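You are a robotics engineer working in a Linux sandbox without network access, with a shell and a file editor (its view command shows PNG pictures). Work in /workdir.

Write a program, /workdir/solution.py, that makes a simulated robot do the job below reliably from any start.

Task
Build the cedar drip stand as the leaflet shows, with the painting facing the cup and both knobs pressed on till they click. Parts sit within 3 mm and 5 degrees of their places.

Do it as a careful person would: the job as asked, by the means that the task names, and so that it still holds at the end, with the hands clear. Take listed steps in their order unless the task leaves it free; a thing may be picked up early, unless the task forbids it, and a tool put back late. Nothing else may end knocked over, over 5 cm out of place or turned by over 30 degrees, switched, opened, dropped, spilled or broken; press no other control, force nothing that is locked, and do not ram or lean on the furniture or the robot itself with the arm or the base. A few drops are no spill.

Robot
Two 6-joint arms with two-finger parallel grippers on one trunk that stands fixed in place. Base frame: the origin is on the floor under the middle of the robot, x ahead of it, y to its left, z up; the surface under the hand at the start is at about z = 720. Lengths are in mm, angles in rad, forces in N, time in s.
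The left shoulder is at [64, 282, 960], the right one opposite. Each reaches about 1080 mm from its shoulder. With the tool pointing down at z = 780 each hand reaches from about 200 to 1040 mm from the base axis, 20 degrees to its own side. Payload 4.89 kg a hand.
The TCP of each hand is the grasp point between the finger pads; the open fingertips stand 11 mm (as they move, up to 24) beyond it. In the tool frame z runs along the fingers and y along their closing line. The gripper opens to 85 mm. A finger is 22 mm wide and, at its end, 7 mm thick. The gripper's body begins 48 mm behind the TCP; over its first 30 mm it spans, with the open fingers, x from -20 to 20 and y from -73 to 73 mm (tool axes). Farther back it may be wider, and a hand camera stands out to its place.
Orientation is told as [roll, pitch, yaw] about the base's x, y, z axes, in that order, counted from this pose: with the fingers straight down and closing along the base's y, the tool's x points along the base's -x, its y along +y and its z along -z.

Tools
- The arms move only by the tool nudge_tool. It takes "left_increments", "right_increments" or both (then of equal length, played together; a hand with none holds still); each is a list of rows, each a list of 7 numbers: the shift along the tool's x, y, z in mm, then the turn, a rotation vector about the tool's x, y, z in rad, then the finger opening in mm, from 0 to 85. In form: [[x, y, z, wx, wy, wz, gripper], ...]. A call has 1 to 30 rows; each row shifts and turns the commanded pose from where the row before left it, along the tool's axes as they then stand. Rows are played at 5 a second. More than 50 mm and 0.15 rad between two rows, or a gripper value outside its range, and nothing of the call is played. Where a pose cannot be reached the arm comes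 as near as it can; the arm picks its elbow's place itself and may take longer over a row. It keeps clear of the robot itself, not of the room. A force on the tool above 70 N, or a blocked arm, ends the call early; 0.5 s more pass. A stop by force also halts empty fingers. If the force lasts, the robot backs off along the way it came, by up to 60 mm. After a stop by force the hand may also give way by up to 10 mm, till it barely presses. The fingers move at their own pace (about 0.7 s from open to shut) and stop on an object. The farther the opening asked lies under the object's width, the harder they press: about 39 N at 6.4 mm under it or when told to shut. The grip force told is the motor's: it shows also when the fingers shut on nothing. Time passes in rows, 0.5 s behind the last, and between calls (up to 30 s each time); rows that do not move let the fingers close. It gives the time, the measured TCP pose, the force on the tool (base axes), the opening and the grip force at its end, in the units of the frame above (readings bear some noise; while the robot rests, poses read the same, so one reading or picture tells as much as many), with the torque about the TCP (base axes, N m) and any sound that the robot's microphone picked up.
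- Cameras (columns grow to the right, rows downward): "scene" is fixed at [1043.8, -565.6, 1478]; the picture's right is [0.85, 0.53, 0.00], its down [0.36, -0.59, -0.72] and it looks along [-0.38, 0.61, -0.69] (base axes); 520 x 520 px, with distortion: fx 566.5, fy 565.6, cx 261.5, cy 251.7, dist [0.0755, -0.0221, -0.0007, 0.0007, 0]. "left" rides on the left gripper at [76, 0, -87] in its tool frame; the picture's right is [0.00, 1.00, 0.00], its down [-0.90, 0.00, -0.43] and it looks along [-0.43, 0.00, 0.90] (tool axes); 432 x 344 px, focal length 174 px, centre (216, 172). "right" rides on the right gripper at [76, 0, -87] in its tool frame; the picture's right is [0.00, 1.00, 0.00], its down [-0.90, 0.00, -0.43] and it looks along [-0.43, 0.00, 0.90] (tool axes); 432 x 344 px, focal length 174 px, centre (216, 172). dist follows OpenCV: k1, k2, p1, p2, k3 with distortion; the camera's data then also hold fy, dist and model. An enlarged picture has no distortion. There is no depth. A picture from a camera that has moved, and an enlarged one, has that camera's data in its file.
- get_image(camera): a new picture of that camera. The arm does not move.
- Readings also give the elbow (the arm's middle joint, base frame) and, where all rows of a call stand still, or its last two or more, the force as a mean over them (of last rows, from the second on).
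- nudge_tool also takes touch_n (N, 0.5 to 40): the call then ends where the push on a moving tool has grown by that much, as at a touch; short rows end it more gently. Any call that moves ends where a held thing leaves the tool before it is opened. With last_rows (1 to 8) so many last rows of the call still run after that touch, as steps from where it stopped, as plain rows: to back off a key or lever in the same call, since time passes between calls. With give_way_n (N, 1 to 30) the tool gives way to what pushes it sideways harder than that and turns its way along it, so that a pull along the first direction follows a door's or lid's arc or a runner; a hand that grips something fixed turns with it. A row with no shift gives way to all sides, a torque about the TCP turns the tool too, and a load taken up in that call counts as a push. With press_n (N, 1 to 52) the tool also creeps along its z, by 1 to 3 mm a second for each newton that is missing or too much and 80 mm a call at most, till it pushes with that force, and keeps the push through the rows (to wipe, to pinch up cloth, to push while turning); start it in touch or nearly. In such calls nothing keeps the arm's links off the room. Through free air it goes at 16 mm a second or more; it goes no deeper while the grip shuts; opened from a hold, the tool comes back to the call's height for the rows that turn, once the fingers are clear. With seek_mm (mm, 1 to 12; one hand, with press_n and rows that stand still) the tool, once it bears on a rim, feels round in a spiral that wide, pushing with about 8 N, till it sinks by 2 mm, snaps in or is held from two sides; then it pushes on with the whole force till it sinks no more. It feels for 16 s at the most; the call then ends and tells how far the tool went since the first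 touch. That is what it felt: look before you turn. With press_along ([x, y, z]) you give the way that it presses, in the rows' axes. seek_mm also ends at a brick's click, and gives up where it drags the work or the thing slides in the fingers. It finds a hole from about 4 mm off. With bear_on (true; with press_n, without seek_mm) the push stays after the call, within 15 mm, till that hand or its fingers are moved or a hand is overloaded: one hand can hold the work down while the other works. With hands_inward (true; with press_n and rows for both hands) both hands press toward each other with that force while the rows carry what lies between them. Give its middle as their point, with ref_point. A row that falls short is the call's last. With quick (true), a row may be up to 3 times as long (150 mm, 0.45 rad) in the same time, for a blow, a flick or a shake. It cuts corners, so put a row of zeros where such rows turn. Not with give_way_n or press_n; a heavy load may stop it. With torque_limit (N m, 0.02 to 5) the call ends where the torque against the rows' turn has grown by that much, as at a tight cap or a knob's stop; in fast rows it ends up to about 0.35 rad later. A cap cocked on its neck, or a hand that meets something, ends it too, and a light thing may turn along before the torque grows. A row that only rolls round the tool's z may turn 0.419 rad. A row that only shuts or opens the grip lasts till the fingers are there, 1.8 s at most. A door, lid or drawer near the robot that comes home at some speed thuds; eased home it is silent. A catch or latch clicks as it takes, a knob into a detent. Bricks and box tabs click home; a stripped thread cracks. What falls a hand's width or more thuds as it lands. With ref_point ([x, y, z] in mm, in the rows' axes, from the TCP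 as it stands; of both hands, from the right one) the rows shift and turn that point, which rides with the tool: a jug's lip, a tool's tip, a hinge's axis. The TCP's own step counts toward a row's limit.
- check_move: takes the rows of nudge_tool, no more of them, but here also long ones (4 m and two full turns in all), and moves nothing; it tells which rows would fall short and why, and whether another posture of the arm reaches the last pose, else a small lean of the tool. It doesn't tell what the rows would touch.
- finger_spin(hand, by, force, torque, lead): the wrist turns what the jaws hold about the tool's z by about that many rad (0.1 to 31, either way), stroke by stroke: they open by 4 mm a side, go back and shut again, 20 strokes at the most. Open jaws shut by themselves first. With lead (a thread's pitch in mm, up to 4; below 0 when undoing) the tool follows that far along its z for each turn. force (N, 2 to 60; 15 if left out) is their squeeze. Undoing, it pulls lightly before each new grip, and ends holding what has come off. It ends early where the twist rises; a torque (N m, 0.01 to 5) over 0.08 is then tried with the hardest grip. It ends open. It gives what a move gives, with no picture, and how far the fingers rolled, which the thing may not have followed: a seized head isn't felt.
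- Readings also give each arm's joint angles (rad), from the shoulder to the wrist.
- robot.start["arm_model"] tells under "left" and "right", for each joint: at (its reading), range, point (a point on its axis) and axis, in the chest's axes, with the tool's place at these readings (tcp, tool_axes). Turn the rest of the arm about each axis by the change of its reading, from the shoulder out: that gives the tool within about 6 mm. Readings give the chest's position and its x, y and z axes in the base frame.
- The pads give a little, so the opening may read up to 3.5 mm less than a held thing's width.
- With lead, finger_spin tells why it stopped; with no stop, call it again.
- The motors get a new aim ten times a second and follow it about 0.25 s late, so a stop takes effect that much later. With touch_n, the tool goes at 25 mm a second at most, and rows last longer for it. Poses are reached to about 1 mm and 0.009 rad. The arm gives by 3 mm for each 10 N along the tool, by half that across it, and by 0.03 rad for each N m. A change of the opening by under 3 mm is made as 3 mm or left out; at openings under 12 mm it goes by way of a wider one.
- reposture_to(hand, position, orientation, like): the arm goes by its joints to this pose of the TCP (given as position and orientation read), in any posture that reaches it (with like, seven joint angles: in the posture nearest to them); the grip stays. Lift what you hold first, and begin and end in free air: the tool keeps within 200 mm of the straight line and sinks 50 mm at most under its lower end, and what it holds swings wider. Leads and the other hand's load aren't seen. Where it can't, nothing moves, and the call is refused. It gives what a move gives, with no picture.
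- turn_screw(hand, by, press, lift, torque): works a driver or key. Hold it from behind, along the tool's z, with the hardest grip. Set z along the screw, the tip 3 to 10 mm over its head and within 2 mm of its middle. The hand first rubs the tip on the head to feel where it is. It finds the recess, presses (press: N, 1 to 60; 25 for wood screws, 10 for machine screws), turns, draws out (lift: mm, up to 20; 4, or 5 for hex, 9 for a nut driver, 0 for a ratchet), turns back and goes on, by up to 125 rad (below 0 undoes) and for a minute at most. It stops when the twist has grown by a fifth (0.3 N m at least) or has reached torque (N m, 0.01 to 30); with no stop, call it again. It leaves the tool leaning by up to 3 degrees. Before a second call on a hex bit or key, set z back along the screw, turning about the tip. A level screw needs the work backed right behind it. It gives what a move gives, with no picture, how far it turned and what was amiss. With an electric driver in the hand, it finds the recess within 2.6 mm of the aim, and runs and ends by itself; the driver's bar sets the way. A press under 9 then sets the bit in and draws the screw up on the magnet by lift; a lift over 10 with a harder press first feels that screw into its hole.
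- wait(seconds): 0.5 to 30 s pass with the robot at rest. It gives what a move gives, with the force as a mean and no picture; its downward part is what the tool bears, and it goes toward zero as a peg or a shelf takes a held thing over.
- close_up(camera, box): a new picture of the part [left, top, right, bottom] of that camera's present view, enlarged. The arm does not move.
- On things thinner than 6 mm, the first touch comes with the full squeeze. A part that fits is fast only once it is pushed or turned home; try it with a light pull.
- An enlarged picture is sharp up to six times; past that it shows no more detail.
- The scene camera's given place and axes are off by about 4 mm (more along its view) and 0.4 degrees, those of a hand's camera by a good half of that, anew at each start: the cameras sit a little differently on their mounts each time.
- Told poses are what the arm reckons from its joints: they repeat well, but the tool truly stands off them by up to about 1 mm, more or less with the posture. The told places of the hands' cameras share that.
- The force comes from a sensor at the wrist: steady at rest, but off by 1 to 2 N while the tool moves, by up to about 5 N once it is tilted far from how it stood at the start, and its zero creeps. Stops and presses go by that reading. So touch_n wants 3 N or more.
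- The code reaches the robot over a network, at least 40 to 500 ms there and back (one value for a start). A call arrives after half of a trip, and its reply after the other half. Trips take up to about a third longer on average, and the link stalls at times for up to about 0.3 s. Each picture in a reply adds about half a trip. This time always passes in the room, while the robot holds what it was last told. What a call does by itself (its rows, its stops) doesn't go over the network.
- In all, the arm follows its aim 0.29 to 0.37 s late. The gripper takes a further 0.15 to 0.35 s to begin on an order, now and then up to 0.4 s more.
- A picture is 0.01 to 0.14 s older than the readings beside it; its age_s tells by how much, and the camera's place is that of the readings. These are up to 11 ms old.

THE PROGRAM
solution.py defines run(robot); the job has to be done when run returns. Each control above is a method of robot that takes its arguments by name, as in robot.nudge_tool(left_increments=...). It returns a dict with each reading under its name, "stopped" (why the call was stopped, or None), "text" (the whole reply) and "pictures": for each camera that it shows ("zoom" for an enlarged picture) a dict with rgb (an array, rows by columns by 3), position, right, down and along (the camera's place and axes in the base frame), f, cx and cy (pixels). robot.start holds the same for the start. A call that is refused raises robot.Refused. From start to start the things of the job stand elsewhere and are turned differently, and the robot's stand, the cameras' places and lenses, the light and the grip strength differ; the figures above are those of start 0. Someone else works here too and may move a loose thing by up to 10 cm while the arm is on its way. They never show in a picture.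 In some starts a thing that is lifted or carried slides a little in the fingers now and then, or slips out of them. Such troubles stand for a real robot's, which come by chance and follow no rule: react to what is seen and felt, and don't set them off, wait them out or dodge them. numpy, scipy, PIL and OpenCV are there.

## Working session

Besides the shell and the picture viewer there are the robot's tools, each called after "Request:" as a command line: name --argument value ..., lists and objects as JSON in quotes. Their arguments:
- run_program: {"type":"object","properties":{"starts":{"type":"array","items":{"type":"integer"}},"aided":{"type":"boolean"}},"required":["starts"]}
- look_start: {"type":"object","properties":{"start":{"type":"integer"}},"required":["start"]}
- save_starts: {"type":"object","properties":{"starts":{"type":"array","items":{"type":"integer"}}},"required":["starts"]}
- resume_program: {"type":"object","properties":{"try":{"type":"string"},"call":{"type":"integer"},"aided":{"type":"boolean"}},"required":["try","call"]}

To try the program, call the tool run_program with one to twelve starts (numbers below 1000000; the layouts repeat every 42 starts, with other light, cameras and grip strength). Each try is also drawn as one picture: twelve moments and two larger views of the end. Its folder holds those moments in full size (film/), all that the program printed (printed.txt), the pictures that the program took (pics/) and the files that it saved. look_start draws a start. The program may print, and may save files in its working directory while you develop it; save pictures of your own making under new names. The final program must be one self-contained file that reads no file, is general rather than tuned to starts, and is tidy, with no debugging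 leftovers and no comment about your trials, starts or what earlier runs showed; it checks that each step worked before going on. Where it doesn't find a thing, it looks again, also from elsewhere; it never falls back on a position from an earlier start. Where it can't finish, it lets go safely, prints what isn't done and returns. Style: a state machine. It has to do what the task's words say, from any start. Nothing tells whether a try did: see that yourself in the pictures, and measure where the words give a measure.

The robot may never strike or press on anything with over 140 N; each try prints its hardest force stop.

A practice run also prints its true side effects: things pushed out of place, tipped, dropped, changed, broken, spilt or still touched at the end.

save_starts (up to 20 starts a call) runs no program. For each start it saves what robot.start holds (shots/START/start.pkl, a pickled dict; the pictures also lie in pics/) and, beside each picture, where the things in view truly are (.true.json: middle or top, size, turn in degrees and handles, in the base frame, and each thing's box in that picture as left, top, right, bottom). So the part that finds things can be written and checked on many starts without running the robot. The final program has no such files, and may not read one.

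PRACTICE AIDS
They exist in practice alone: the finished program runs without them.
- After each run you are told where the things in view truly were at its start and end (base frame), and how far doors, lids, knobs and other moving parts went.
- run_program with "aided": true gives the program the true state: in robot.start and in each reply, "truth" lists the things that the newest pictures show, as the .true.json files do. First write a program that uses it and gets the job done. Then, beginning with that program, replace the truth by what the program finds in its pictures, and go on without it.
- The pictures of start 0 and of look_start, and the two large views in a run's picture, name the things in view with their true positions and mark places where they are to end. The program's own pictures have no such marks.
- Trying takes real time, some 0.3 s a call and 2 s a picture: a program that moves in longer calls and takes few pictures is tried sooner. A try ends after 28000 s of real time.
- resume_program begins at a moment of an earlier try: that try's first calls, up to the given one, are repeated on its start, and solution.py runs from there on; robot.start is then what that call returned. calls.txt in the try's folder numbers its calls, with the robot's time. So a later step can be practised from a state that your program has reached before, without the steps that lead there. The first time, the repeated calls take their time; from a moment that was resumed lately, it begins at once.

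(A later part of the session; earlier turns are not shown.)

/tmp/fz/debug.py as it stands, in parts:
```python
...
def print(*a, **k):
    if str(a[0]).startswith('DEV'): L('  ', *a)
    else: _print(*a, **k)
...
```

Request:
run_program --starts '[119,121,122,123,124,125,126,127,128,129]'

```text
start 119: the program ran to its end; ended at 1459 s after 503 calls; force stops 0; side effects: none; picture: runs/043_start119/film.png
truly, at the start (base frame, mm): cedar stand base middle [844.0, -22.0, 732.0], turned 101.0 degrees; grooved post middle [880.0, -353.0, 756.0], turned 92.0 degrees; grooved post middle [878.0, -290.0, 756.0], turned 92.0 degrees; painted panel middle [805.0, -203.0, 788.0], turned -178.0 degrees; little blue cup middle [740.0, 300.0, 757.0], turned -134.0 degrees; cedar top board middle [922.0, 220.0, 747.0], turned 92.0 degrees; new coffee sock middle [763.0, 177.0, 786.0], turned -178.0 degrees; dark knob middle [900.0, -200.0, 740.0], turned -168.0 degrees; dark knob middle [773.0, -252.0, 740.0], turned -138.0 degrees; drip stand leaflet middle [605.0, -39.0, 853.0], turned 93.0 degrees; sock board middle [852.0, 218.0, 769.0], turned 92.0 degrees; white collecting cup middle [535.0, -495.0, 745.0], turned 90.0 degrees; post board middle [867.0, -271.0, 735.0], turned 92.0 degrees
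truly, at the end (base frame, mm): cedar stand base middle [814.0, -27.0, 732.0], turned -170.0 degrees; grooved post middle [878.0, -36.0, 825.0], turned -170.0 degrees; grooved post middle [757.0, -58.0, 825.0], turned 10.0 degrees; painted panel middle [817.0, -46.0, 800.0], turned -170.0 degrees; little blue cup middle [811.0, -3.0, 769.0], turned -80.0 degrees; cedar top board middle [814.0, -27.0, 907.0], turned -170.0 degrees; new coffee sock middle [805.0, 20.0, 882.0], turned -170.0 degrees; dark knob middle [878.0, -36.0, 930.0], turned -72.0 degrees; dark knob middle [757.0, -58.0, 930.0], turned -55.0 degrees
truly, parts that move: corn mill crank turns from 0 (shut) to 360 (open) degrees: -0 at the start, -0 to -0 on the way, -0 at the end
setback with the base: it is no longer where it was
setback with the cup: it has slipped out of the fingers
the drip stand is built

start 121: the program ran to its end; ended at 1268 s after 459 calls; force stops 0; side effects: none; picture: runs/043_start121/film.png
truly, at the start (base frame, mm): cedar stand base middle [745.0, -133.0, 732.0], turned -164.0 degrees; grooved post middle [690.0, -452.0, 756.0], turned 90.0 degrees; grooved post middle [690.0, -389.0, 756.0], turned 90.0 degrees; painted panel middle [620.0, -299.0, 788.0], turned 180.0 degrees; little blue cup middle [567.0, 328.0, 749.0], turned -112.0 degrees; cedar top board middle [752.0, 120.0, 747.0], turned 90.0 degrees; new coffee sock middle [591.0, 82.0, 786.0], turned 180.0 degrees; dark knob middle [716.0, -265.0, 740.0], turned 108.0 degrees; dark knob middle [574.0, -256.0, 740.0], turned -71.0 degrees; sock board middle [682.0, 120.0, 769.0], turned 90.0 degrees; post board middle [680.0, -370.0, 735.0], turned 90.0 degrees;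 drip stand leaflet middle [429.0, -124.0, 853.0], turned 90.0 degrees; white collecting cup middle [385.0, -595.0, 745.0], turned 90.0 degrees
truly, at the end (base frame, mm): cedar stand base middle [678.0, -125.0, 732.0], turned -146.0 degrees; grooved post middle [741.0, -108.0, 825.0], turned -146.0 degrees; grooved post middle [638.0, -176.0, 825.0], turned 33.0 degrees; painted panel middle [690.0, -142.0, 800.0], turned -147.0 degrees; little blue cup middle [664.0, -105.0, 769.0], turned -33.0 degrees; cedar top board middle [678.0, -125.0, 907.0], turned -147.0 degrees; new coffee sock middle [651.0, -84.0, 882.0], turned -147.0 degrees; dark knob middle [638.0, -176.0, 930.0], turned 94.0 degrees; dark knob middle [741.0, -108.0, 930.0], turned 122.0 degrees
truly, parts that move: corn mill crank turns from 0 (shut) to 360 (open) degrees: -0 at the start, -0 to -0 on the way, -0 at the end
setback with the base: the fingers do not shut on it as they should
setback with the first knob: the right arm was stopped on its way: stopped in row 17 (right hand): the held thing left the tool; the commanded pose is now the measured one
the drip stand is built

start 122: the program ran to its end; ended at 1152 s after 397 calls; force stops 0; side effects: none; picture: runs/043_start122/film.png
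truly, at the start (base frame, mm): cedar stand base middle [695.0, 32.0, 732.0], turned -95.0 degrees; grooved post middle [647.0, -291.0, 756.0], turned 86.0 degrees; grooved post middle [651.0, -229.0, 756.0], turned 86.0 degrees; painted panel middle [587.0, -135.0, 788.0], turned 176.0 degrees; little blue cup middle [619.0, 377.0, 757.0], turned 3.0 degrees; cedar top board middle [744.0, 276.0, 747.0], turned 86.0 degrees; new coffee sock middle [582.0, 247.0, 786.0], turned 176.0 degrees; dark knob middle [721.0, -173.0, 740.0], turned -136.0 degrees; dark knob middle [648.0, -97.0, 740.0], turned -122.0 degrees; sock board middle [674.0, 280.0, 769.0], turned 86.0 degrees; post board middle [642.0, -209.0, 735.0], turned 86.0 degrees; drip stand leaflet middle [407.0, 52.0, 853.0], turned 86.0 degrees
truly, at the end (base frame, mm): cedar stand base middle [626.0, 36.0, 732.0], turned -134.0 degrees; grooved post middle [597.0, -22.0, 824.0], turned 46.0 degrees; grooved post middle [684.0, 67.0, 824.0], turned -135.0 degrees; painted panel middle [641.0, 24.0, 800.0], turned -134.0 degrees; little blue cup middle [609.0, 53.0, 769.0], turned 138.0 degrees; cedar top board middle [626.0, 37.0, 907.0], turned -134.0 degrees; new coffee sock middle [592.0, 72.0, 882.0], turned -134.0 degrees; dark knob middle [684.0, 67.0, 930.0], turned -68.0 degrees; dark knob middle [597.0, -22.0, 930.0], turned 150.0 degrees
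truly, parts that move: corn mill crank turns from 0 (shut) to 360 (open) degrees: -0 at the start, -0 to -0 on the way, -0 at the end; mailer back wall turns from 90 (shut) to 0 (open) degrees: -0 at the start, -0 to -0 on the way, -0 at the end
the drip stand is built

start 123: the program ran to its end; ended at 1007 s after 371 calls; force stops 0; side effects: none; picture: runs/043_start123/film.png
truly, at the start (base frame, mm): cedar stand base middle [778.0, 43.0, 732.0], turned 88.0 degrees; grooved post middle [747.0, -290.0, 756.0], turned 89.0 degrees; grooved post middle [748.0, -227.0, 756.0], turned 89.0 degrees; painted panel middle [679.0, -137.0, 788.0], turned 179.0 degrees; little blue cup middle [508.0, 335.0, 749.0], turned -17.0 degrees; cedar top board middle [816.0, 281.0, 747.0], turned 89.0 degrees; new coffee sock middle [655.0, 244.0, 786.0], turned 179.0 degrees; dark knob middle [766.0, -148.0, 740.0], turned -171.0 degrees; dark knob middle [904.0, -87.0, 732.0], turned 24.0 degrees; sock board middle [746.0, 282.0, 769.0], turned 89.0 degrees; post board middle [738.0, -208.0, 735.0], turned 89.0 degrees; drip stand leaflet middle [491.0, 41.0, 853.0], turned 89.0 degrees
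truly, at the end (base frame, mm): cedar stand base middle [713.0, 39.0, 732.0], turned -138.0 degrees; grooved post middle [680.0, -18.0, 825.0], turned 41.0 degrees; grooved post middle [773.0, 65.0, 825.0], turned -138.0 degrees; painted panel middle [727.0, 25.0, 800.0], turned -138.0 degrees; little blue cup middle [697.0, 57.0, 769.0], turned 114.0 degrees; cedar top board middle [713.0, 38.0, 907.0], turned -138.0 degrees; new coffee sock middle [681.0, 77.0, 882.0], turned -138.0 degrees; dark knob middle [680.0, -18.0, 930.0], turned -28.0 degrees; dark knob middle [773.0, 65.0, 930.0], turned -143.0 degrees
truly, parts that move: mailer right back ear turns from 90 (shut) to 0 (open) degrees: 0 at the start, 0 to 0 on the way, 0 at the end; mailer back wall turns from 90 (shut) to 0 (open) degrees: -0 at the start, -0 to -0 on the way, -0 at the end; corn mill crank turns from 0 (shut) to 360 (open) degrees: -0 at the start, -0 to -0 on the way, -0 at the end
the drip stand is built

start 124: the program ran to its end; ended at 1268 s after 458 calls; force stops 0; side effects: none; picture: runs/043_start124/film.png
truly, at the start (base frame, mm): cedar stand base middle [711.0, -64.0, 732.0], turned -27.0 degrees; grooved post middle [745.0, -392.0, 756.0], turned 90.0 degrees; grooved post middle [745.0, -329.0, 756.0], turned 90.0 degrees; painted panel middle [675.0, -240.0, 788.0], turned 180.0 degrees; little blue cup middle [546.0, 223.0, 749.0], turned 107.0 degrees; cedar top board middle [805.0, 180.0, 747.0], turned 90.0 degrees; new coffee sock middle [645.0, 141.0, 786.0], turned 180.0 degrees; dark knob middle [770.0, -219.0, 740.0], turned -103.0 degrees; dark knob middle [682.0, -196.0, 740.0], turned -2.0 degrees; post board middle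 [735.0, -310.0, 735.0], turned 90.0 degrees; drip stand leaflet middle [484.0, -65.0, 853.0], turned 90.0 degrees; sock board middle [735.0, 180.0, 769.0], turned 90.0 degrees; white collecting cup middle [435.0, -545.0, 745.0], turned 90.0 degrees
truly, at the end (base frame, mm): cedar stand base middle [705.0, -66.0, 732.0], turned -136.0 degrees; grooved post middle [763.0, -38.0, 824.0], turned -136.0 degrees; grooved post middle [674.0, -124.0, 824.0], turned 44.0 degrees; painted panel middle [719.0, -81.0, 800.0], turned -136.0 degrees; little blue cup middle [688.0, -48.0, 769.0], turned 98.0 degrees; cedar top board middle [705.0, -66.0, 907.0], turned -136.0 degrees; new coffee sock middle [670.0, -30.0, 881.0], turned -136.0 degrees; dark knob middle [763.0, -38.0, 930.0], turned -58.0 degrees; dark knob middle [674.0, -124.0, 930.0], turned -177.0 degrees
truly, parts that move: corn mill crank turns from 0 (shut) to 360 (open) degrees: -0 at the start, -0 to -0 on the way, -0 at the end; mailer back wall turns from 90 (shut) to 0 (open) degrees: -0 at the start, -0 to -0 on the way, -0 at the end; mailer right outer wall turns from 90 (shut) to 0 (open) degrees: 0 at the start, 0 to 0 on the way, 0 at the end
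setback with the cup: the left arm was stopped on its way: stopped in row 12 (left hand): the held thing left the tool; the commanded pose is now the measured one
the drip stand is built

start 125: the program ran to its end; ended at 1108 s after 404 calls; force stops 0; side effects: none; picture: runs/043_start125/film.png
truly, at the start (base frame, mm): cedar stand base middle [805.0, 34.0, 732.0], turned 30.0 degrees; grooved post middle [745.0, -292.0, 756.0], turned 90.0 degrees; grooved post middle [745.0, -229.0, 756.0], turned 90.0 degrees; painted panel middle [675.0, -140.0, 788.0], turned 180.0 degrees; little blue cup middle [688.0, 361.0, 757.0], turned 16.0 degrees; cedar top board middle [805.0, 280.0, 747.0], turned 90.0 degrees; new coffee sock middle [645.0, 241.0, 786.0], turned 180.0 degrees; dark knob middle [779.0, -150.0, 740.0], turned 106.0 degrees; dark knob middle [924.0, -102.0, 732.0], turned 11.0 degrees; sock board middle [735.0, 280.0, 769.0], turned 90.0 degrees; drip stand leaflet middle [484.0, 35.0, 853.0], turned 90.0 degrees; post board middle [735.0, -210.0, 735.0], turned 90.0 degrees
truly, at the end (base frame, mm): cedar stand base middle [706.0, 35.0, 732.0], turned -138.0 degrees; grooved post middle [673.0, -22.0, 824.0], turned 42.0 degrees; grooved post middle [765.0, 62.0, 824.0], turned -137.0 degrees; painted panel middle [719.0, 20.0, 800.0], turned -138.0 degrees; little blue cup middle [690.0, 53.0, 769.0], turned 88.0 degrees; cedar top board middle [705.0, 35.0, 907.0], turned -137.0 degrees; new coffee sock middle [671.0, 71.0, 881.0], turned -137.0 degrees; dark knob middle [673.0, -22.0, 930.0], turned -127.0 degrees; dark knob middle [765.0, 62.0, 930.0], turned -129.0 degrees
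truly, parts that move: mailer right inner wall turns from 90 (shut) to 0 (open) degrees: 0 at the start, 0 to 0 on the way, 0 at the end; mailer right outer wall turns from 90 (shut) to 0 (open) degrees: 0 at the start, 0 to 0 on the way, 0 at the end
the drip stand is built

start 126: the program ran to its end; ended at 1353 s after 482 calls; force stops 0; side effects: none; picture: runs/043_start126/film.png
truly, at the start (base frame, mm): cedar stand base middle [661.0, 38.0, 732.0], turned 7.0 degrees; grooved post middle [695.0, -292.0, 756.0], turned 90.0 degrees; grooved post middle [695.0, -229.0, 756.0], turned 90.0 degrees; painted panel middle [625.0, -140.0, 788.0], turned 180.0 degrees; little blue cup middle [500.0, 476.0, 749.0], turned 136.0 degrees; cedar top board middle [755.0, 280.0, 747.0], turned 90.0 degrees; new coffee sock middle [595.0, 241.0, 786.0], turned 180.0 degrees; dark knob middle [755.0, -152.0, 740.0], turned -129.0 degrees; dark knob middle [826.0, -40.0, 732.0], turned 36.0 degrees; sock board middle [685.0, 280.0, 769.0], turned 90.0 degrees; drip stand leaflet middle [434.0, 35.0, 853.0], turned 90.0 degrees; corn mill crank middle [890.0, 729.0, 905.0], turned to -0.0 degrees (shut 0.0, open 360.0); post board middle [685.0, -210.0, 735.0], turned 90.0 degrees
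truly, at the end (base frame, mm): cedar stand base middle [656.0, 36.0, 732.0], turned -136.0 degrees; grooved post middle [625.0, -22.0, 824.0], turned 44.0 degrees; grooved post middle [714.0, 65.0, 824.0], turned -137.0 degrees; painted panel middle [668.0, 21.0, 800.0], turned -136.0 degrees; little blue cup middle [640.0, 53.0, 769.0], turned -91.0 degrees; cedar top board middle [655.0, 36.0, 907.0], turned -136.0 degrees; new coffee sock middle [620.0, 72.0, 881.0], turned -136.0 degrees; dark knob middle [714.0, 65.0, 930.0], turned -86.0 degrees; dark knob middle [625.0, -22.0, 930.0], turned -119.0 degrees
truly, parts that move: corn mill crank turns from 0 (shut) to 360 (open) degrees: -0 at the start, -0 to -0 on the way, -0 at the end
setback with the second knob: the right arm was stopped on its way: stopped in row 5 (right hand): the held thing left the tool; the commanded pose is now the measured one
setback with the second knob: no grasp is found for it
setback with the second knob: it has slipped out of the fingers
the drip stand is built

start 127: the program ran to its end; ended at 1145 s after 397 calls; force stops 0; side effects: none; picture: runs/043_start127/film.png
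truly, at the start (base frame, mm): cedar stand base middle [719.0, 74.0, 732.0], turned 105.0 degrees; grooved post middle [714.0, -245.0, 756.0], turned 91.0 degrees; grooved post middle [713.0, -182.0, 756.0], turned 91.0 degrees; painted panel middle [641.0, -94.0, 788.0], turned -179.0 degrees; little blue cup middle [580.0, 465.0, 753.0], turned -83.0 degrees; cedar top board middle [765.0, 327.0, 747.0], turned 91.0 degrees; new coffee sock middle [605.0, 286.0, 786.0], turned -179.0 degrees; dark knob middle [738.0, -107.0, 740.0], turned -163.0 degrees; dark knob middle [852.0, 52.0, 732.0], turned -17.0 degrees; sock board middle [695.0, 326.0, 769.0], turned 91.0 degrees; post board middle [702.0, -164.0, 735.0], turned 91.0 degrees; drip stand leaflet middle [447.0, 78.0, 853.0], turned 91.0 degrees
truly, at the end (base frame, mm): cedar stand base middle [668.0, 81.0, 732.0], turned -134.0 degrees; grooved post middle [639.0, 23.0, 824.0], turned 46.0 degrees; grooved post middle [726.0, 112.0, 824.0], turned -134.0 degrees; painted panel middle [682.0, 68.0, 800.0], turned -134.0 degrees; little blue cup middle [651.0, 98.0, 769.0], turned 53.0 degrees; cedar top board middle [668.0, 82.0, 907.0], turned -134.0 degrees; new coffee sock middle [632.0, 117.0, 881.0], turned -134.0 degrees; dark knob middle [726.0, 112.0, 930.0], turned -54.0 degrees; dark knob middle [639.0, 23.0, 930.0], turned -105.0 degrees
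truly, parts that move: corn mill crank turns from 0 (shut) to 360 (open) degrees: -0 at the start, -0 to -0 on the way, -0 at the end
the drip stand is built

start 128: the program ran to its end; ended at 1323 s after 413 calls; force stops 0; side effects: none; picture: runs/043_start128/film.png
truly, at the start (base frame, mm): cedar stand base middle [842.0, -116.0, 732.0], turned 161.0 degrees; grooved post middle [787.0, -445.0, 756.0], turned 89.0 degrees; grooved post middle [788.0, -382.0, 756.0], turned 89.0 degrees; painted panel middle [718.0, -292.0, 788.0], turned 179.0 degrees; little blue cup middle [707.0, 300.0, 749.0], turned 175.0 degrees; cedar top board middle [852.0, 127.0, 747.0], turned 89.0 degrees; new coffee sock middle [692.0, 89.0, 786.0], turned 179.0 degrees; dark knob middle [833.0, -293.0, 744.0], turned 89.0 degrees; dark knob middle [1008.0, -265.0, 732.0], turned 37.0 degrees; sock board middle [783.0, 127.0, 769.0], turned 89.0 degrees; drip stand leaflet middle [529.0, -115.0, 853.0], turned 89.0 degrees; post board middle [778.0, -363.0, 735.0], turned 89.0 degrees; white collecting cup middle [485.0, -595.0, 745.0], turned 90.0 degrees
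truly, at the end (base frame, mm): cedar stand base middle [726.0, -119.0, 732.0], turned 179.0 degrees; grooved post middle [788.0, -140.0, 825.0], turned 179.0 degrees; grooved post middle [664.0, -137.0, 825.0], turned -2.0 degrees; painted panel middle [727.0, -139.0, 800.0], turned 179.0 degrees; little blue cup middle [727.0, -95.0, 769.0], turned -171.0 degrees; cedar top board middle [726.0, -118.0, 907.0], turned 179.0 degrees; new coffee sock middle [727.0, -70.0, 882.0], turned 178.0 degrees; dark knob middle [664.0, -137.0, 930.0], turned -31.0 degrees; dark knob middle [788.0, -140.0, 930.0], turned 90.0 degrees
truly, parts that move: corn mill crank turns from 0 (shut) to 360 (open) degrees: -0 at the start, -0 to -0 on the way, -0 at the end; mailer left inner wall turns from 90 (shut) to 0 (open) degrees: 0 at the start, 0 to 0 on the way, 0 at the end
setback with the second post: no camera finds a place to look from
setback with the second post: no camera finds a place to look from
the drip stand is built

start 129: the program ran to its end; ended at 1326 s after 470 calls; force stops 0; side effects: none; picture: runs/043_start129/film.png
truly, at the start (base frame, mm): cedar stand base middle [847.0, 25.0, 732.0], turned 71.0 degrees; grooved post middle [787.0, -306.0, 756.0], turned 90.0 degrees; grooved post middle [788.0, -243.0, 756.0], turned 90.0 degrees; painted panel middle [718.0, -153.0, 788.0], turned 180.0 degrees; little blue cup middle [549.0, 435.0, 749.0], turned -11.0 degrees; cedar top board middle [851.0, 266.0, 747.0], turned 90.0 degrees; new coffee sock middle [690.0, 228.0, 786.0], turned 180.0 degrees; dark knob middle [815.0, -133.0, 740.0], turned -53.0 degrees; dark knob middle [1018.0, -196.0, 732.0], turned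 -31.0 degrees; sock board middle [781.0, 266.0, 769.0], turned 90.0 degrees; white collecting cup middle [485.0, -445.0, 745.0], turned 90.0 degrees; drip stand leaflet middle [528.0, 23.0, 853.0], turned 90.0 degrees
truly, at the end (base frame, mm): cedar stand base middle [745.0, 22.0, 732.0], turned -156.0 degrees; grooved post middle [810.0, 28.0, 824.0], turned -156.0 degrees; grooved post middle [696.0, -21.0, 824.0], turned 23.0 degrees; painted panel middle [753.0, 4.0, 800.0], turned -156.0 degrees; little blue cup middle [735.0, 44.0, 769.0], turned 106.0 degrees; cedar top board middle [745.0, 22.0, 907.0], turned -156.0 degrees; new coffee sock middle [724.0, 68.0, 881.0], turned -156.0 degrees; dark knob middle [696.0, -21.0, 930.0], turned -132.0 degrees; dark knob middle [810.0, 28.0, 930.0], turned -107.0 degrees
setback with the panel: it has slipped out of the fingers
setback with the first knob: the right arm was stopped on its way: stopped in row 22 (right hand): the held thing left the tool; the commanded pose is now the measured one
the drip stand is built
```

```bash
cd /workdir; cmp solution.py bak/final_042.py && echo "solution.py = final build"; ls runs/043_start119 runs/043_start119/film; grep -n "POST_X\|POST_Y\|CUP_Y" src/20_shapes.py | head -4
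cat > /tmp/meas.py <<'E'
import numpy as np
# base(x,y,yaw), posts, panel, cup, top, sock, knobs : true end places as told by the run
D={
119:dict(base=(814,-27,-170),posts=[(878,-36,825,-170),(757,-58,825,10)],panel=(817,-46,800,-170),cup=(811,-3,769),top=(814,-27,907,-170),sock=(805,20,882,-170),knobs=[(878,-36,930),(757,-58,930)]),
121:dict(base=(678,-125,-146),posts=[(741,-108,825,-146),(638,-176,825,33)],panel=(690,-142,800,-147),cup=(664,-105,769),top=(678,-125,907,-147),sock=(651,-84,882,-147),knobs=[(638,-176,930),(741,-108,930)]),
122:dict(base=(626,36,-134),posts=[(597,-22,824,46),(684,67,824,-135)],panel=(641,24,800,-134),cup=(609,53,769),top=(626,37,907,-134),sock=(592,72,882,-134),knobs=[(684,67,930),(597,-22,930)]),
123:dict(base=(713,39,-138),posts=[(680,-18,825,41),(773,65,825,-138)],panel=(727,25,800,-138),cup=(697,57,769),top=(713,38,907,-138),sock=(681,77,882,-138),knobs=[(680,-18,930),(773,65,930)]),
124:dict(base=(705,-66,-136),posts=[(763,-38,824,-136),(674,-124,824,44)],panel=(719,-81,800,-136),cup=(688,-48,769),top=(705,-66,907,-136),sock=(670,-30,881,-136),knobs=[(763,-38,930),(674,-124,930)]),
125:dict(base=(706,35,-138),posts=[(673,-22,824,42),(765,62,824,-137)],panel=(719,20,800,-138),cup=(690,53,769),top=(705,35,907,-137),sock=(671,71,881,-137),knobs=[(673,-22,930),(765,62,930)]),
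126:dict(base=(656,36,-136),posts=[(625,-22,824,44),(714,65,824,-137)],panel=(668,21,800,-136),cup=(640,53,769),top=(655,36,907,-136),sock=(620,72,881,-136),knobs=[(714,65,930),(625,-22,930)]),
127:dict(base=(668,81,-134),posts=[(639,23,824,46),(726,112,824,-134)],panel=(682,68,800,-134),cup=(651,98,769),top=(668,82,907,-134),sock=(632,117,881,-134),knobs=[(726,112,930),(639,23,930)]),
128:dict(base=(726,-119,179),posts=[(788,-140,825,179),(664,-137,825,-2)],panel=(727,-139,800,179),cup=(727,-95,769),top=(726,-118,907,179),sock=(727,-70,882,178),knobs=[(664,-137,930),(788,-140,930)]),
129:dict(base=(745,22,-156),posts=[(810,28,824,-156),(696,-21,824,23)],panel=(753,4,800,-156),cup=(735,44,769),top=(745,22,907,-156),sock=(724,68,881,-156),knobs=[(696,-21,930),(810,28,930)]),
}
for s,d in D.items():
    x,y,a=d['base']; c,n=np.cos(np.radians(a)),np.sin(np.radians(a))
    loc=lambda p:np.array([c*(p[0]-x)+n*(p[1]-y),-n*(p[0]-x)+c*(p[1]-y)])
    e=lambda p,w:np.linalg.norm(loc(p)-w)
    side=lambda p:(62*np.sign(loc(p)[0]),20)
    ang=lambda p,o=0:abs((p[3]-a-o+180)%360-180)
    print(s,'post %.1f'%max(e(p,side(p)) for p in d['posts']),'panel %.1f'%e(d['panel'],(0,20)),'cup %.1f'%e(d['cup'],(0,-24)),'top %.1f'%e(d['top'],(0,0)),'knob %.1f'%max(e(p,side(p)) for p in d['knobs']),'sock local',loc(d['sock']).round(1),'deg',max(ang(d['panel']),ang(d['top']),ang(d['sock']),*(min(ang(p),ang(p,180)) for p in d['posts'])))
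E
python /tmp/meas.py
python - <<'E'
from PIL import Image
S=[119,121,122,123,124,125,126,127,128,129]
W=Image.new('RGB',(5*330,4*330))
for i,s in enumerate(S):
    im=Image.open(f'/workdir/runs/043_start{s}/film.png').convert('RGB')
    W.paste(im.crop((120,600,520,1000)).resize((330,330)),((i%5)*330,(i//5)*660))
    W.paste(im.crop((760,600,1210,1000)).resize((330,293)),((i%5)*330,(i//5)*660+330))
W.save('/workdir/pics/ends043.png')
E
```

```text
solution.py = final build
runs/043_start119:
calls.txt
film
film.png
pics
printed.txt
solution.py

runs/043_start119/film:
00_0s.png
01_28s.png
02_105s.png
03_148s.png
04_205s.png
05_286s.png
06_464s.png
07_578s.png
08_720s.png
09_909s.png
10_1253s.png
11_1459s.png
115:POST_X, POST_Y, CUP_Y = 62.0, 20.0, -24.0
130:    for x in (-POST_X, POST_X):
131:        s.rectangle((x - 7.4, x + 7.4), (POST_Y - 12.4, POST_Y + 12.4), 0, hole=True, step=1.5)
132:    ring = at(0, CUP_Y, 0)
119 post 0.8 panel 0.8 cup 1.2 top 0.0 knob 0.8 sock local [  0.7 -47.8] deg 0
121 post 1.2 panel 0.9 cup 0.6 top 0.0 knob 1.2 sock local [ -0.5 -49.1] deg 1
122 post 0.6 panel 2.0 cup 0.4 top 1.0 knob 0.6 sock local [ -2.3 -49.5] deg 1
123 post 0.8 panel 1.1 cup 0.2 top 1.0 knob 0.8 sock local [ -1.6 -49.7] deg 1
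124 post 0.8 panel 0.6 cup 0.8 top 0.0 knob 0.8 sock local [  0.2 -50.2] deg 0
125 post 0.7 panel 0.4 cup 0.2 top 1.0 knob 0.7 sock local [  1.9 -50.2] deg 1
126 post 0.6 panel 2.0 cup 0.7 top 1.0 knob 0.6 sock local [  0.9 -50.9] deg 1
127 post 0.6 panel 1.0 cup 0.4 top 1.0 knob 0.6 sock local [ -0.9 -50.9] deg 0
128 post 1.0 panel 1.3 cup 0.6 top 1.0 knob 1.0 sock local [ -0.1 -49. ] deg 1
129 post 1.0 panel 0.3 cup 0.2 top 0.0 knob 1.0 sock local [  0.5 -50.6] deg 1
```

View /workdir/pics/ends043.png

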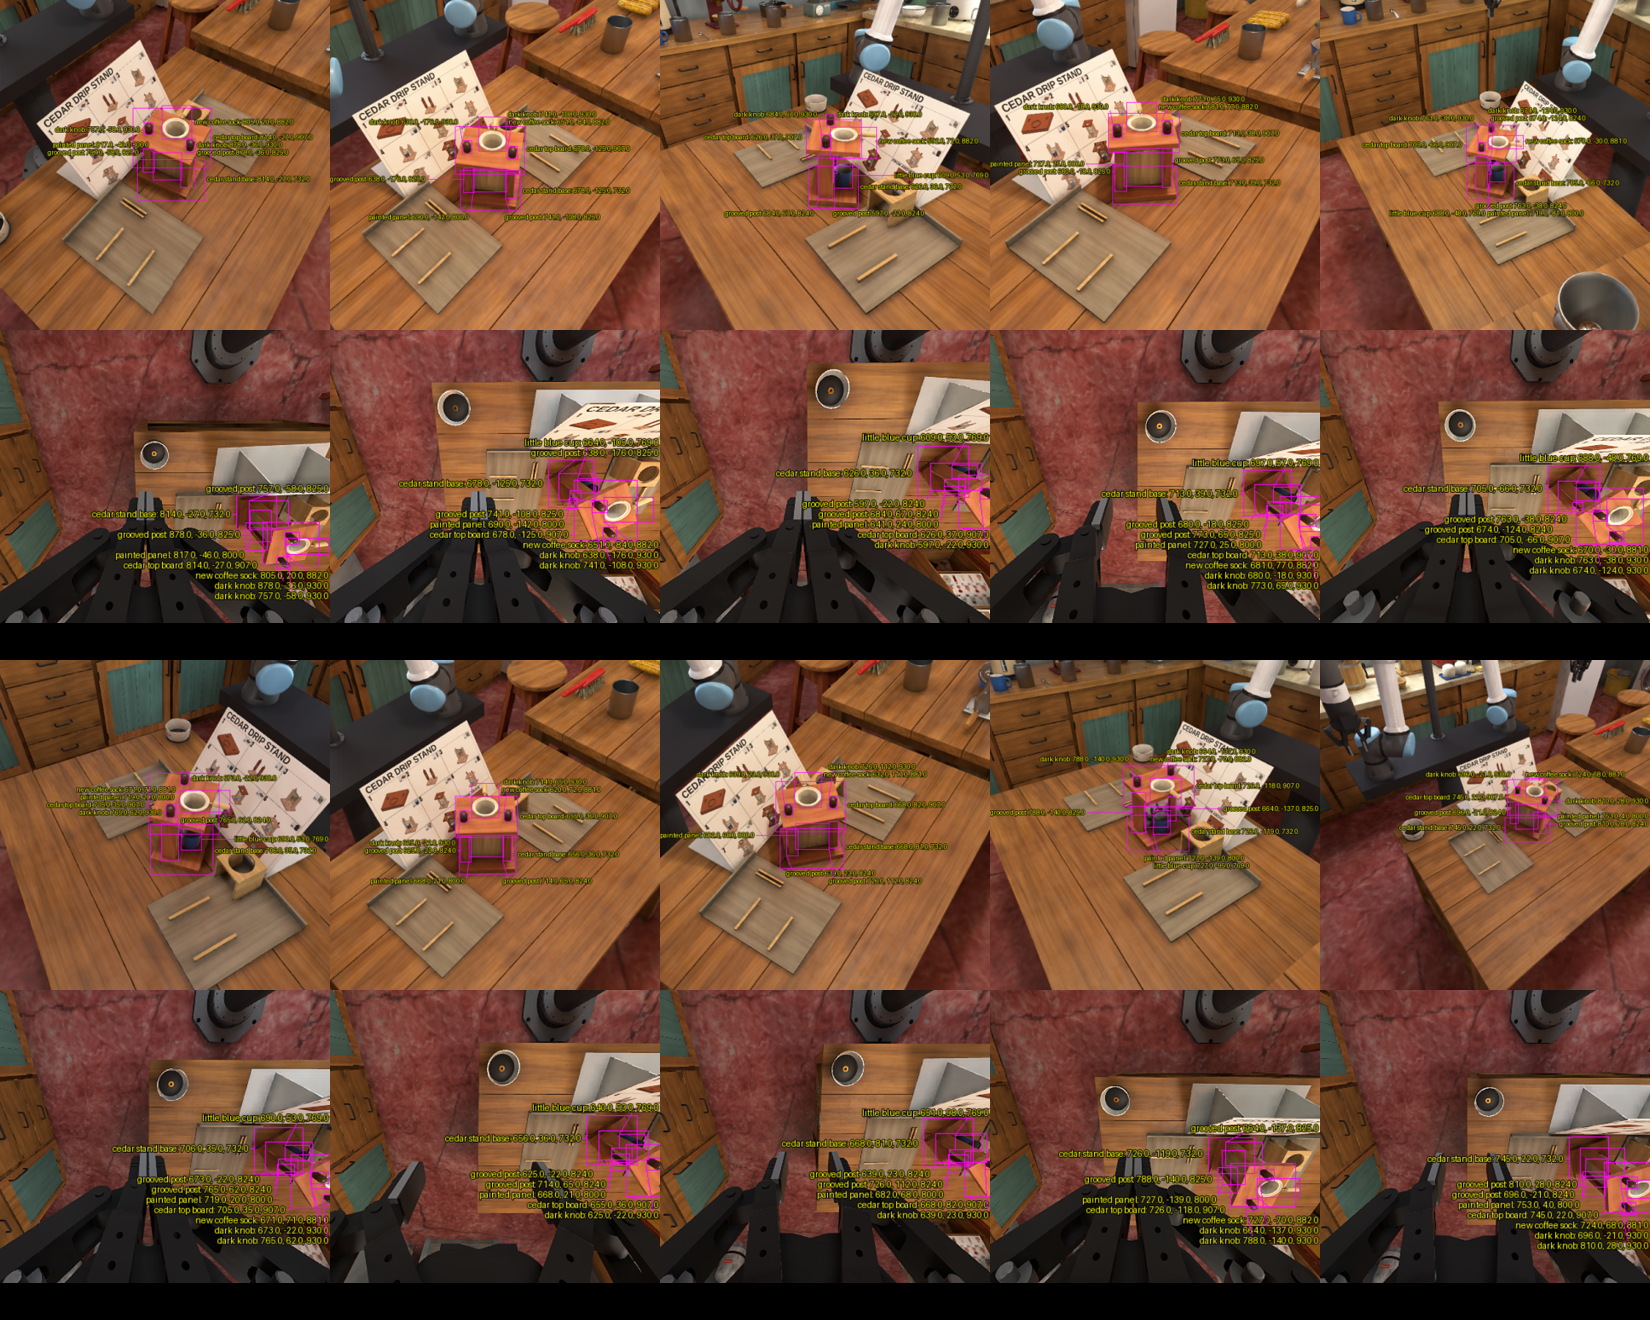

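```bash
cd /workdir; for d in runs/043_start*; do echo "$d clicks: $(grep -c -i click $d/calls.txt) thuds: $(grep -c -i thud $d/calls.txt)"; done; tail -4 runs/043_start122/calls.txt | cut -c1-220; grep -n "SOCK_HOLE_RADIUS\b.*=\|SOCK_DEPTH\b.*=" src/20_shapes.py | head -3; grep -n -A14 "def .*sock" src/20_shapes.py | head -30; ls runs/043_start122/pics | tail -6; grep -n -i "click" src/40_arm.py
```

```text
runs/043_start119 clicks: 0 thuds: 0
runs/043_start121 clicks: 0 thuds: 0
runs/043_start122 clicks: 0 thuds: 0
runs/043_start123 clicks: 0 thuds: 0
runs/043_start124 clicks: 0 thuds: 0
runs/043_start125 clicks: 0 thuds: 0
runs/043_start126 clicks: 0 thuds: 0
runs/043_start127 clicks: 0 thuds: 0
runs/043_start128 clicks: 0 thuds: 0
runs/043_start129 clicks: 0 thuds: 0
394 1142.1 s nudge_tool
395 1142.3 s close_up
396 1147.1 s nudge_tool
397 1151.6 s nudge_tool
118:TOP_THICKNESS, SOCK_HOLE_RADIUS = 14.0, 33.0
119:PANEL_HEIGHT, CUP_HEIGHT, SOCK_DEPTH = 120.0, 58.0, 78.0
218:            + Solids.cylinder(22, (-52, -26)) + Solids.cylinder(15, (-SOCK_DEPTH, -52)), screen=False)
210:def make_sock():
211-    """Origin under the middle of the ring, the handle toward -y."""
212-    s = Shape("any", 2.0, 0.5)
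213-    s.hoops.append((34.5, 3.3, 3.3))
214-    s.lathe([(8, -75), (13.4, -65), (17.4, -55), (29, -4)], step=3.0)
215-    s.lathe([(7, 51), (7, 85)], HANDLE, 0.8)
216-    s.circle(6, 88.3, (1, 0), (0, -1), HANDLE, 1.0)
217-    s.solid(Solids.cylinder(38, (0, 6)) + Solids.cylinder(7, (46, 88), HANDLE) + Solids.cylinder(28, (-26, 0))
218-            + Solids.cylinder(22, (-52, -26)) + Solids.cylinder(15, (-SOCK_DEPTH, -52)), screen=False)
219-    s.screens += Solids.cylinder(37, (1, 4.2)) + Solids.cylinder(23, (-28, 1)) + Solids.cylinder(17, (-55, -28))
220-    return s
221-
222-
223-def make_tray():
224-    """Origin in the middle of the top face; the lip is at the -x end."""
436_zoom.json
436_zoom.png
438_zoom.json
438_zoom.png
441_zoom.json
441_zoom.png
141:        self.tint, self.calibrated, self.heard_click = np.zeros(2), False, False
163:        self.heard_click |= any(sound in str(reply.get("heard")) for sound in ("snap", "click"))
```

```bash
cd /workdir; python - <<'E'
from PIL import Image, ImageDraw
import glob
S=[119,121,122,123,124,125,126,127,128,129]
W=Image.new('RGB',(5*330,4*263))
for i,s in enumerate(S):
    fs=sorted(glob.glob(f'runs/043_start{s}/pics/*.png')+glob.glob(f'runs/043_start{s}/pics/*.jpg'))
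    for k,f in enumerate(fs[-2:]):
        im=Image.open(f).convert('RGB'); im.thumbnail((330,263)); ImageDraw.Draw(im).text((3,3),f'{s} {f.split("/")[-1]}',fill='yellow')
        W.paste(im,((i%5)*330,((i//5)*2+k)*263))
W.save('pics/last043.png')
E
```

```text
(no output)
```

View /workdir/pics/last043.png

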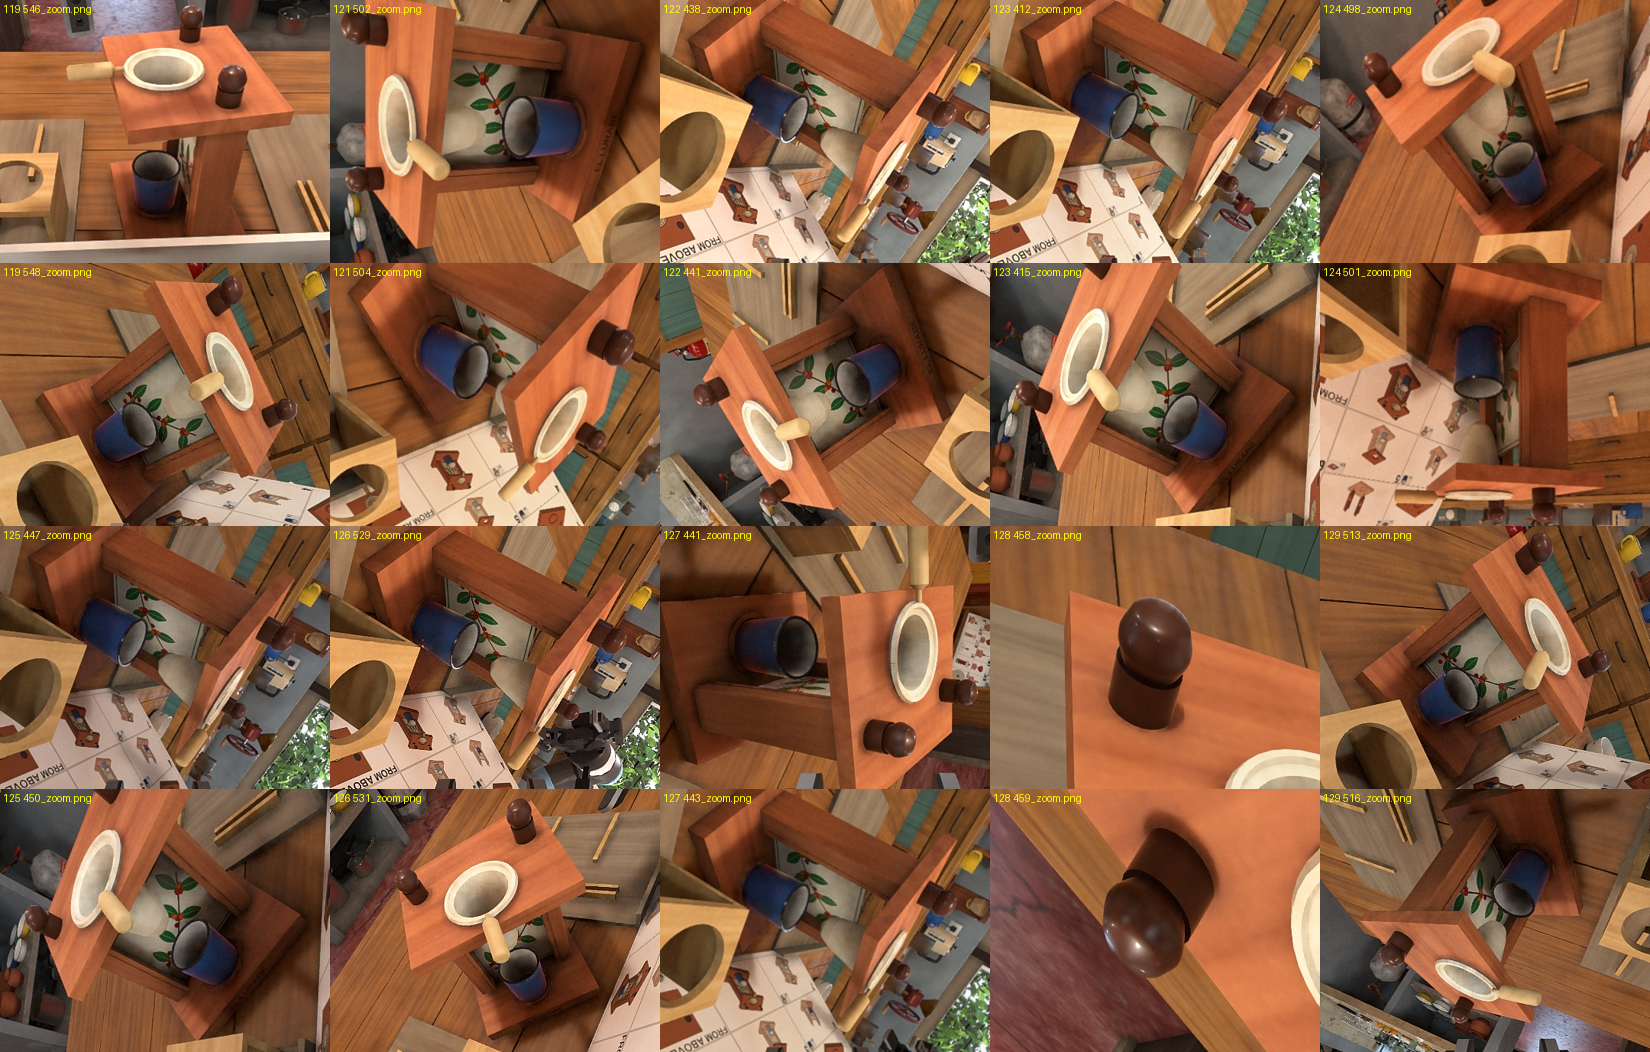

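```bash
cd /workdir; for d in runs/041_start* runs/042_start*; do echo -n "$(basename $d):$(grep -c -i -E 'snap[^0-9]|click' $d/log.txt) "; done; echo; grep -i -E 'snap[^0-9]|click' runs/042_start104/log.txt | cut -c1-230; grep -n "KNOB_HEIGHT.*=" src/20_shapes.py | head -1; grep -n "POST_LENGTH.*=" src/20_shapes.py | head -1
python - <<'E'
from PIL import Image
import glob
fs=sorted(glob.glob('runs/043_start128/pics/*_zoom.png'))[-6:]
W=Image.new('RGB',(3*330,2*263))
for i,f in enumerate(fs):
    im=Image.open(f).convert('RGB'); im.thumbnail((330,263)); W.paste(im,((i%3)*330,(i//3)*263))
W.save('pics/last128.png')
E
cmp solution.py runs/043_start128/solution.py && echo same
```

```text
041_start104:0 041_start105:2 041_start106:2 041_start107:2 041_start108:2 041_start110:2 041_start112:2 041_start113:2 041_start114:2 041_start115:2 041_start116:2 041_start117:2 042_start104:2 
  470 t=1341.6 nudge r n=10 {'press_n': 20.0} p=[840.2 -47.3 969.1] F=[-1.3  0.2 20.2] o=0.0  {'heard': 'snap'}
  516 t=1457.2 nudge r n=10 {'press_n': 20.0} p=[ 744.1 -116.9  970. ] F=[-1.  -0.4 20.5] o=0.0  {'heard': 'snap'}
120:KNOB_HEIGHT, BALL_RADIUS = 32.0, 11.7
117:POST_LENGTH, TENON_LENGTH, PIN_LENGTH = 160.0, 18.5, 27.0
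same
```

View /workdir/pics/last128.png

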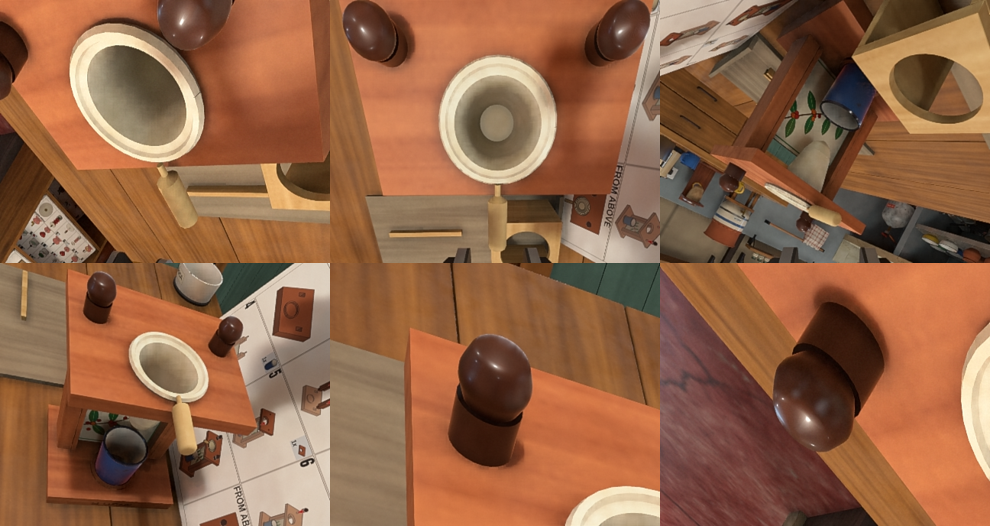

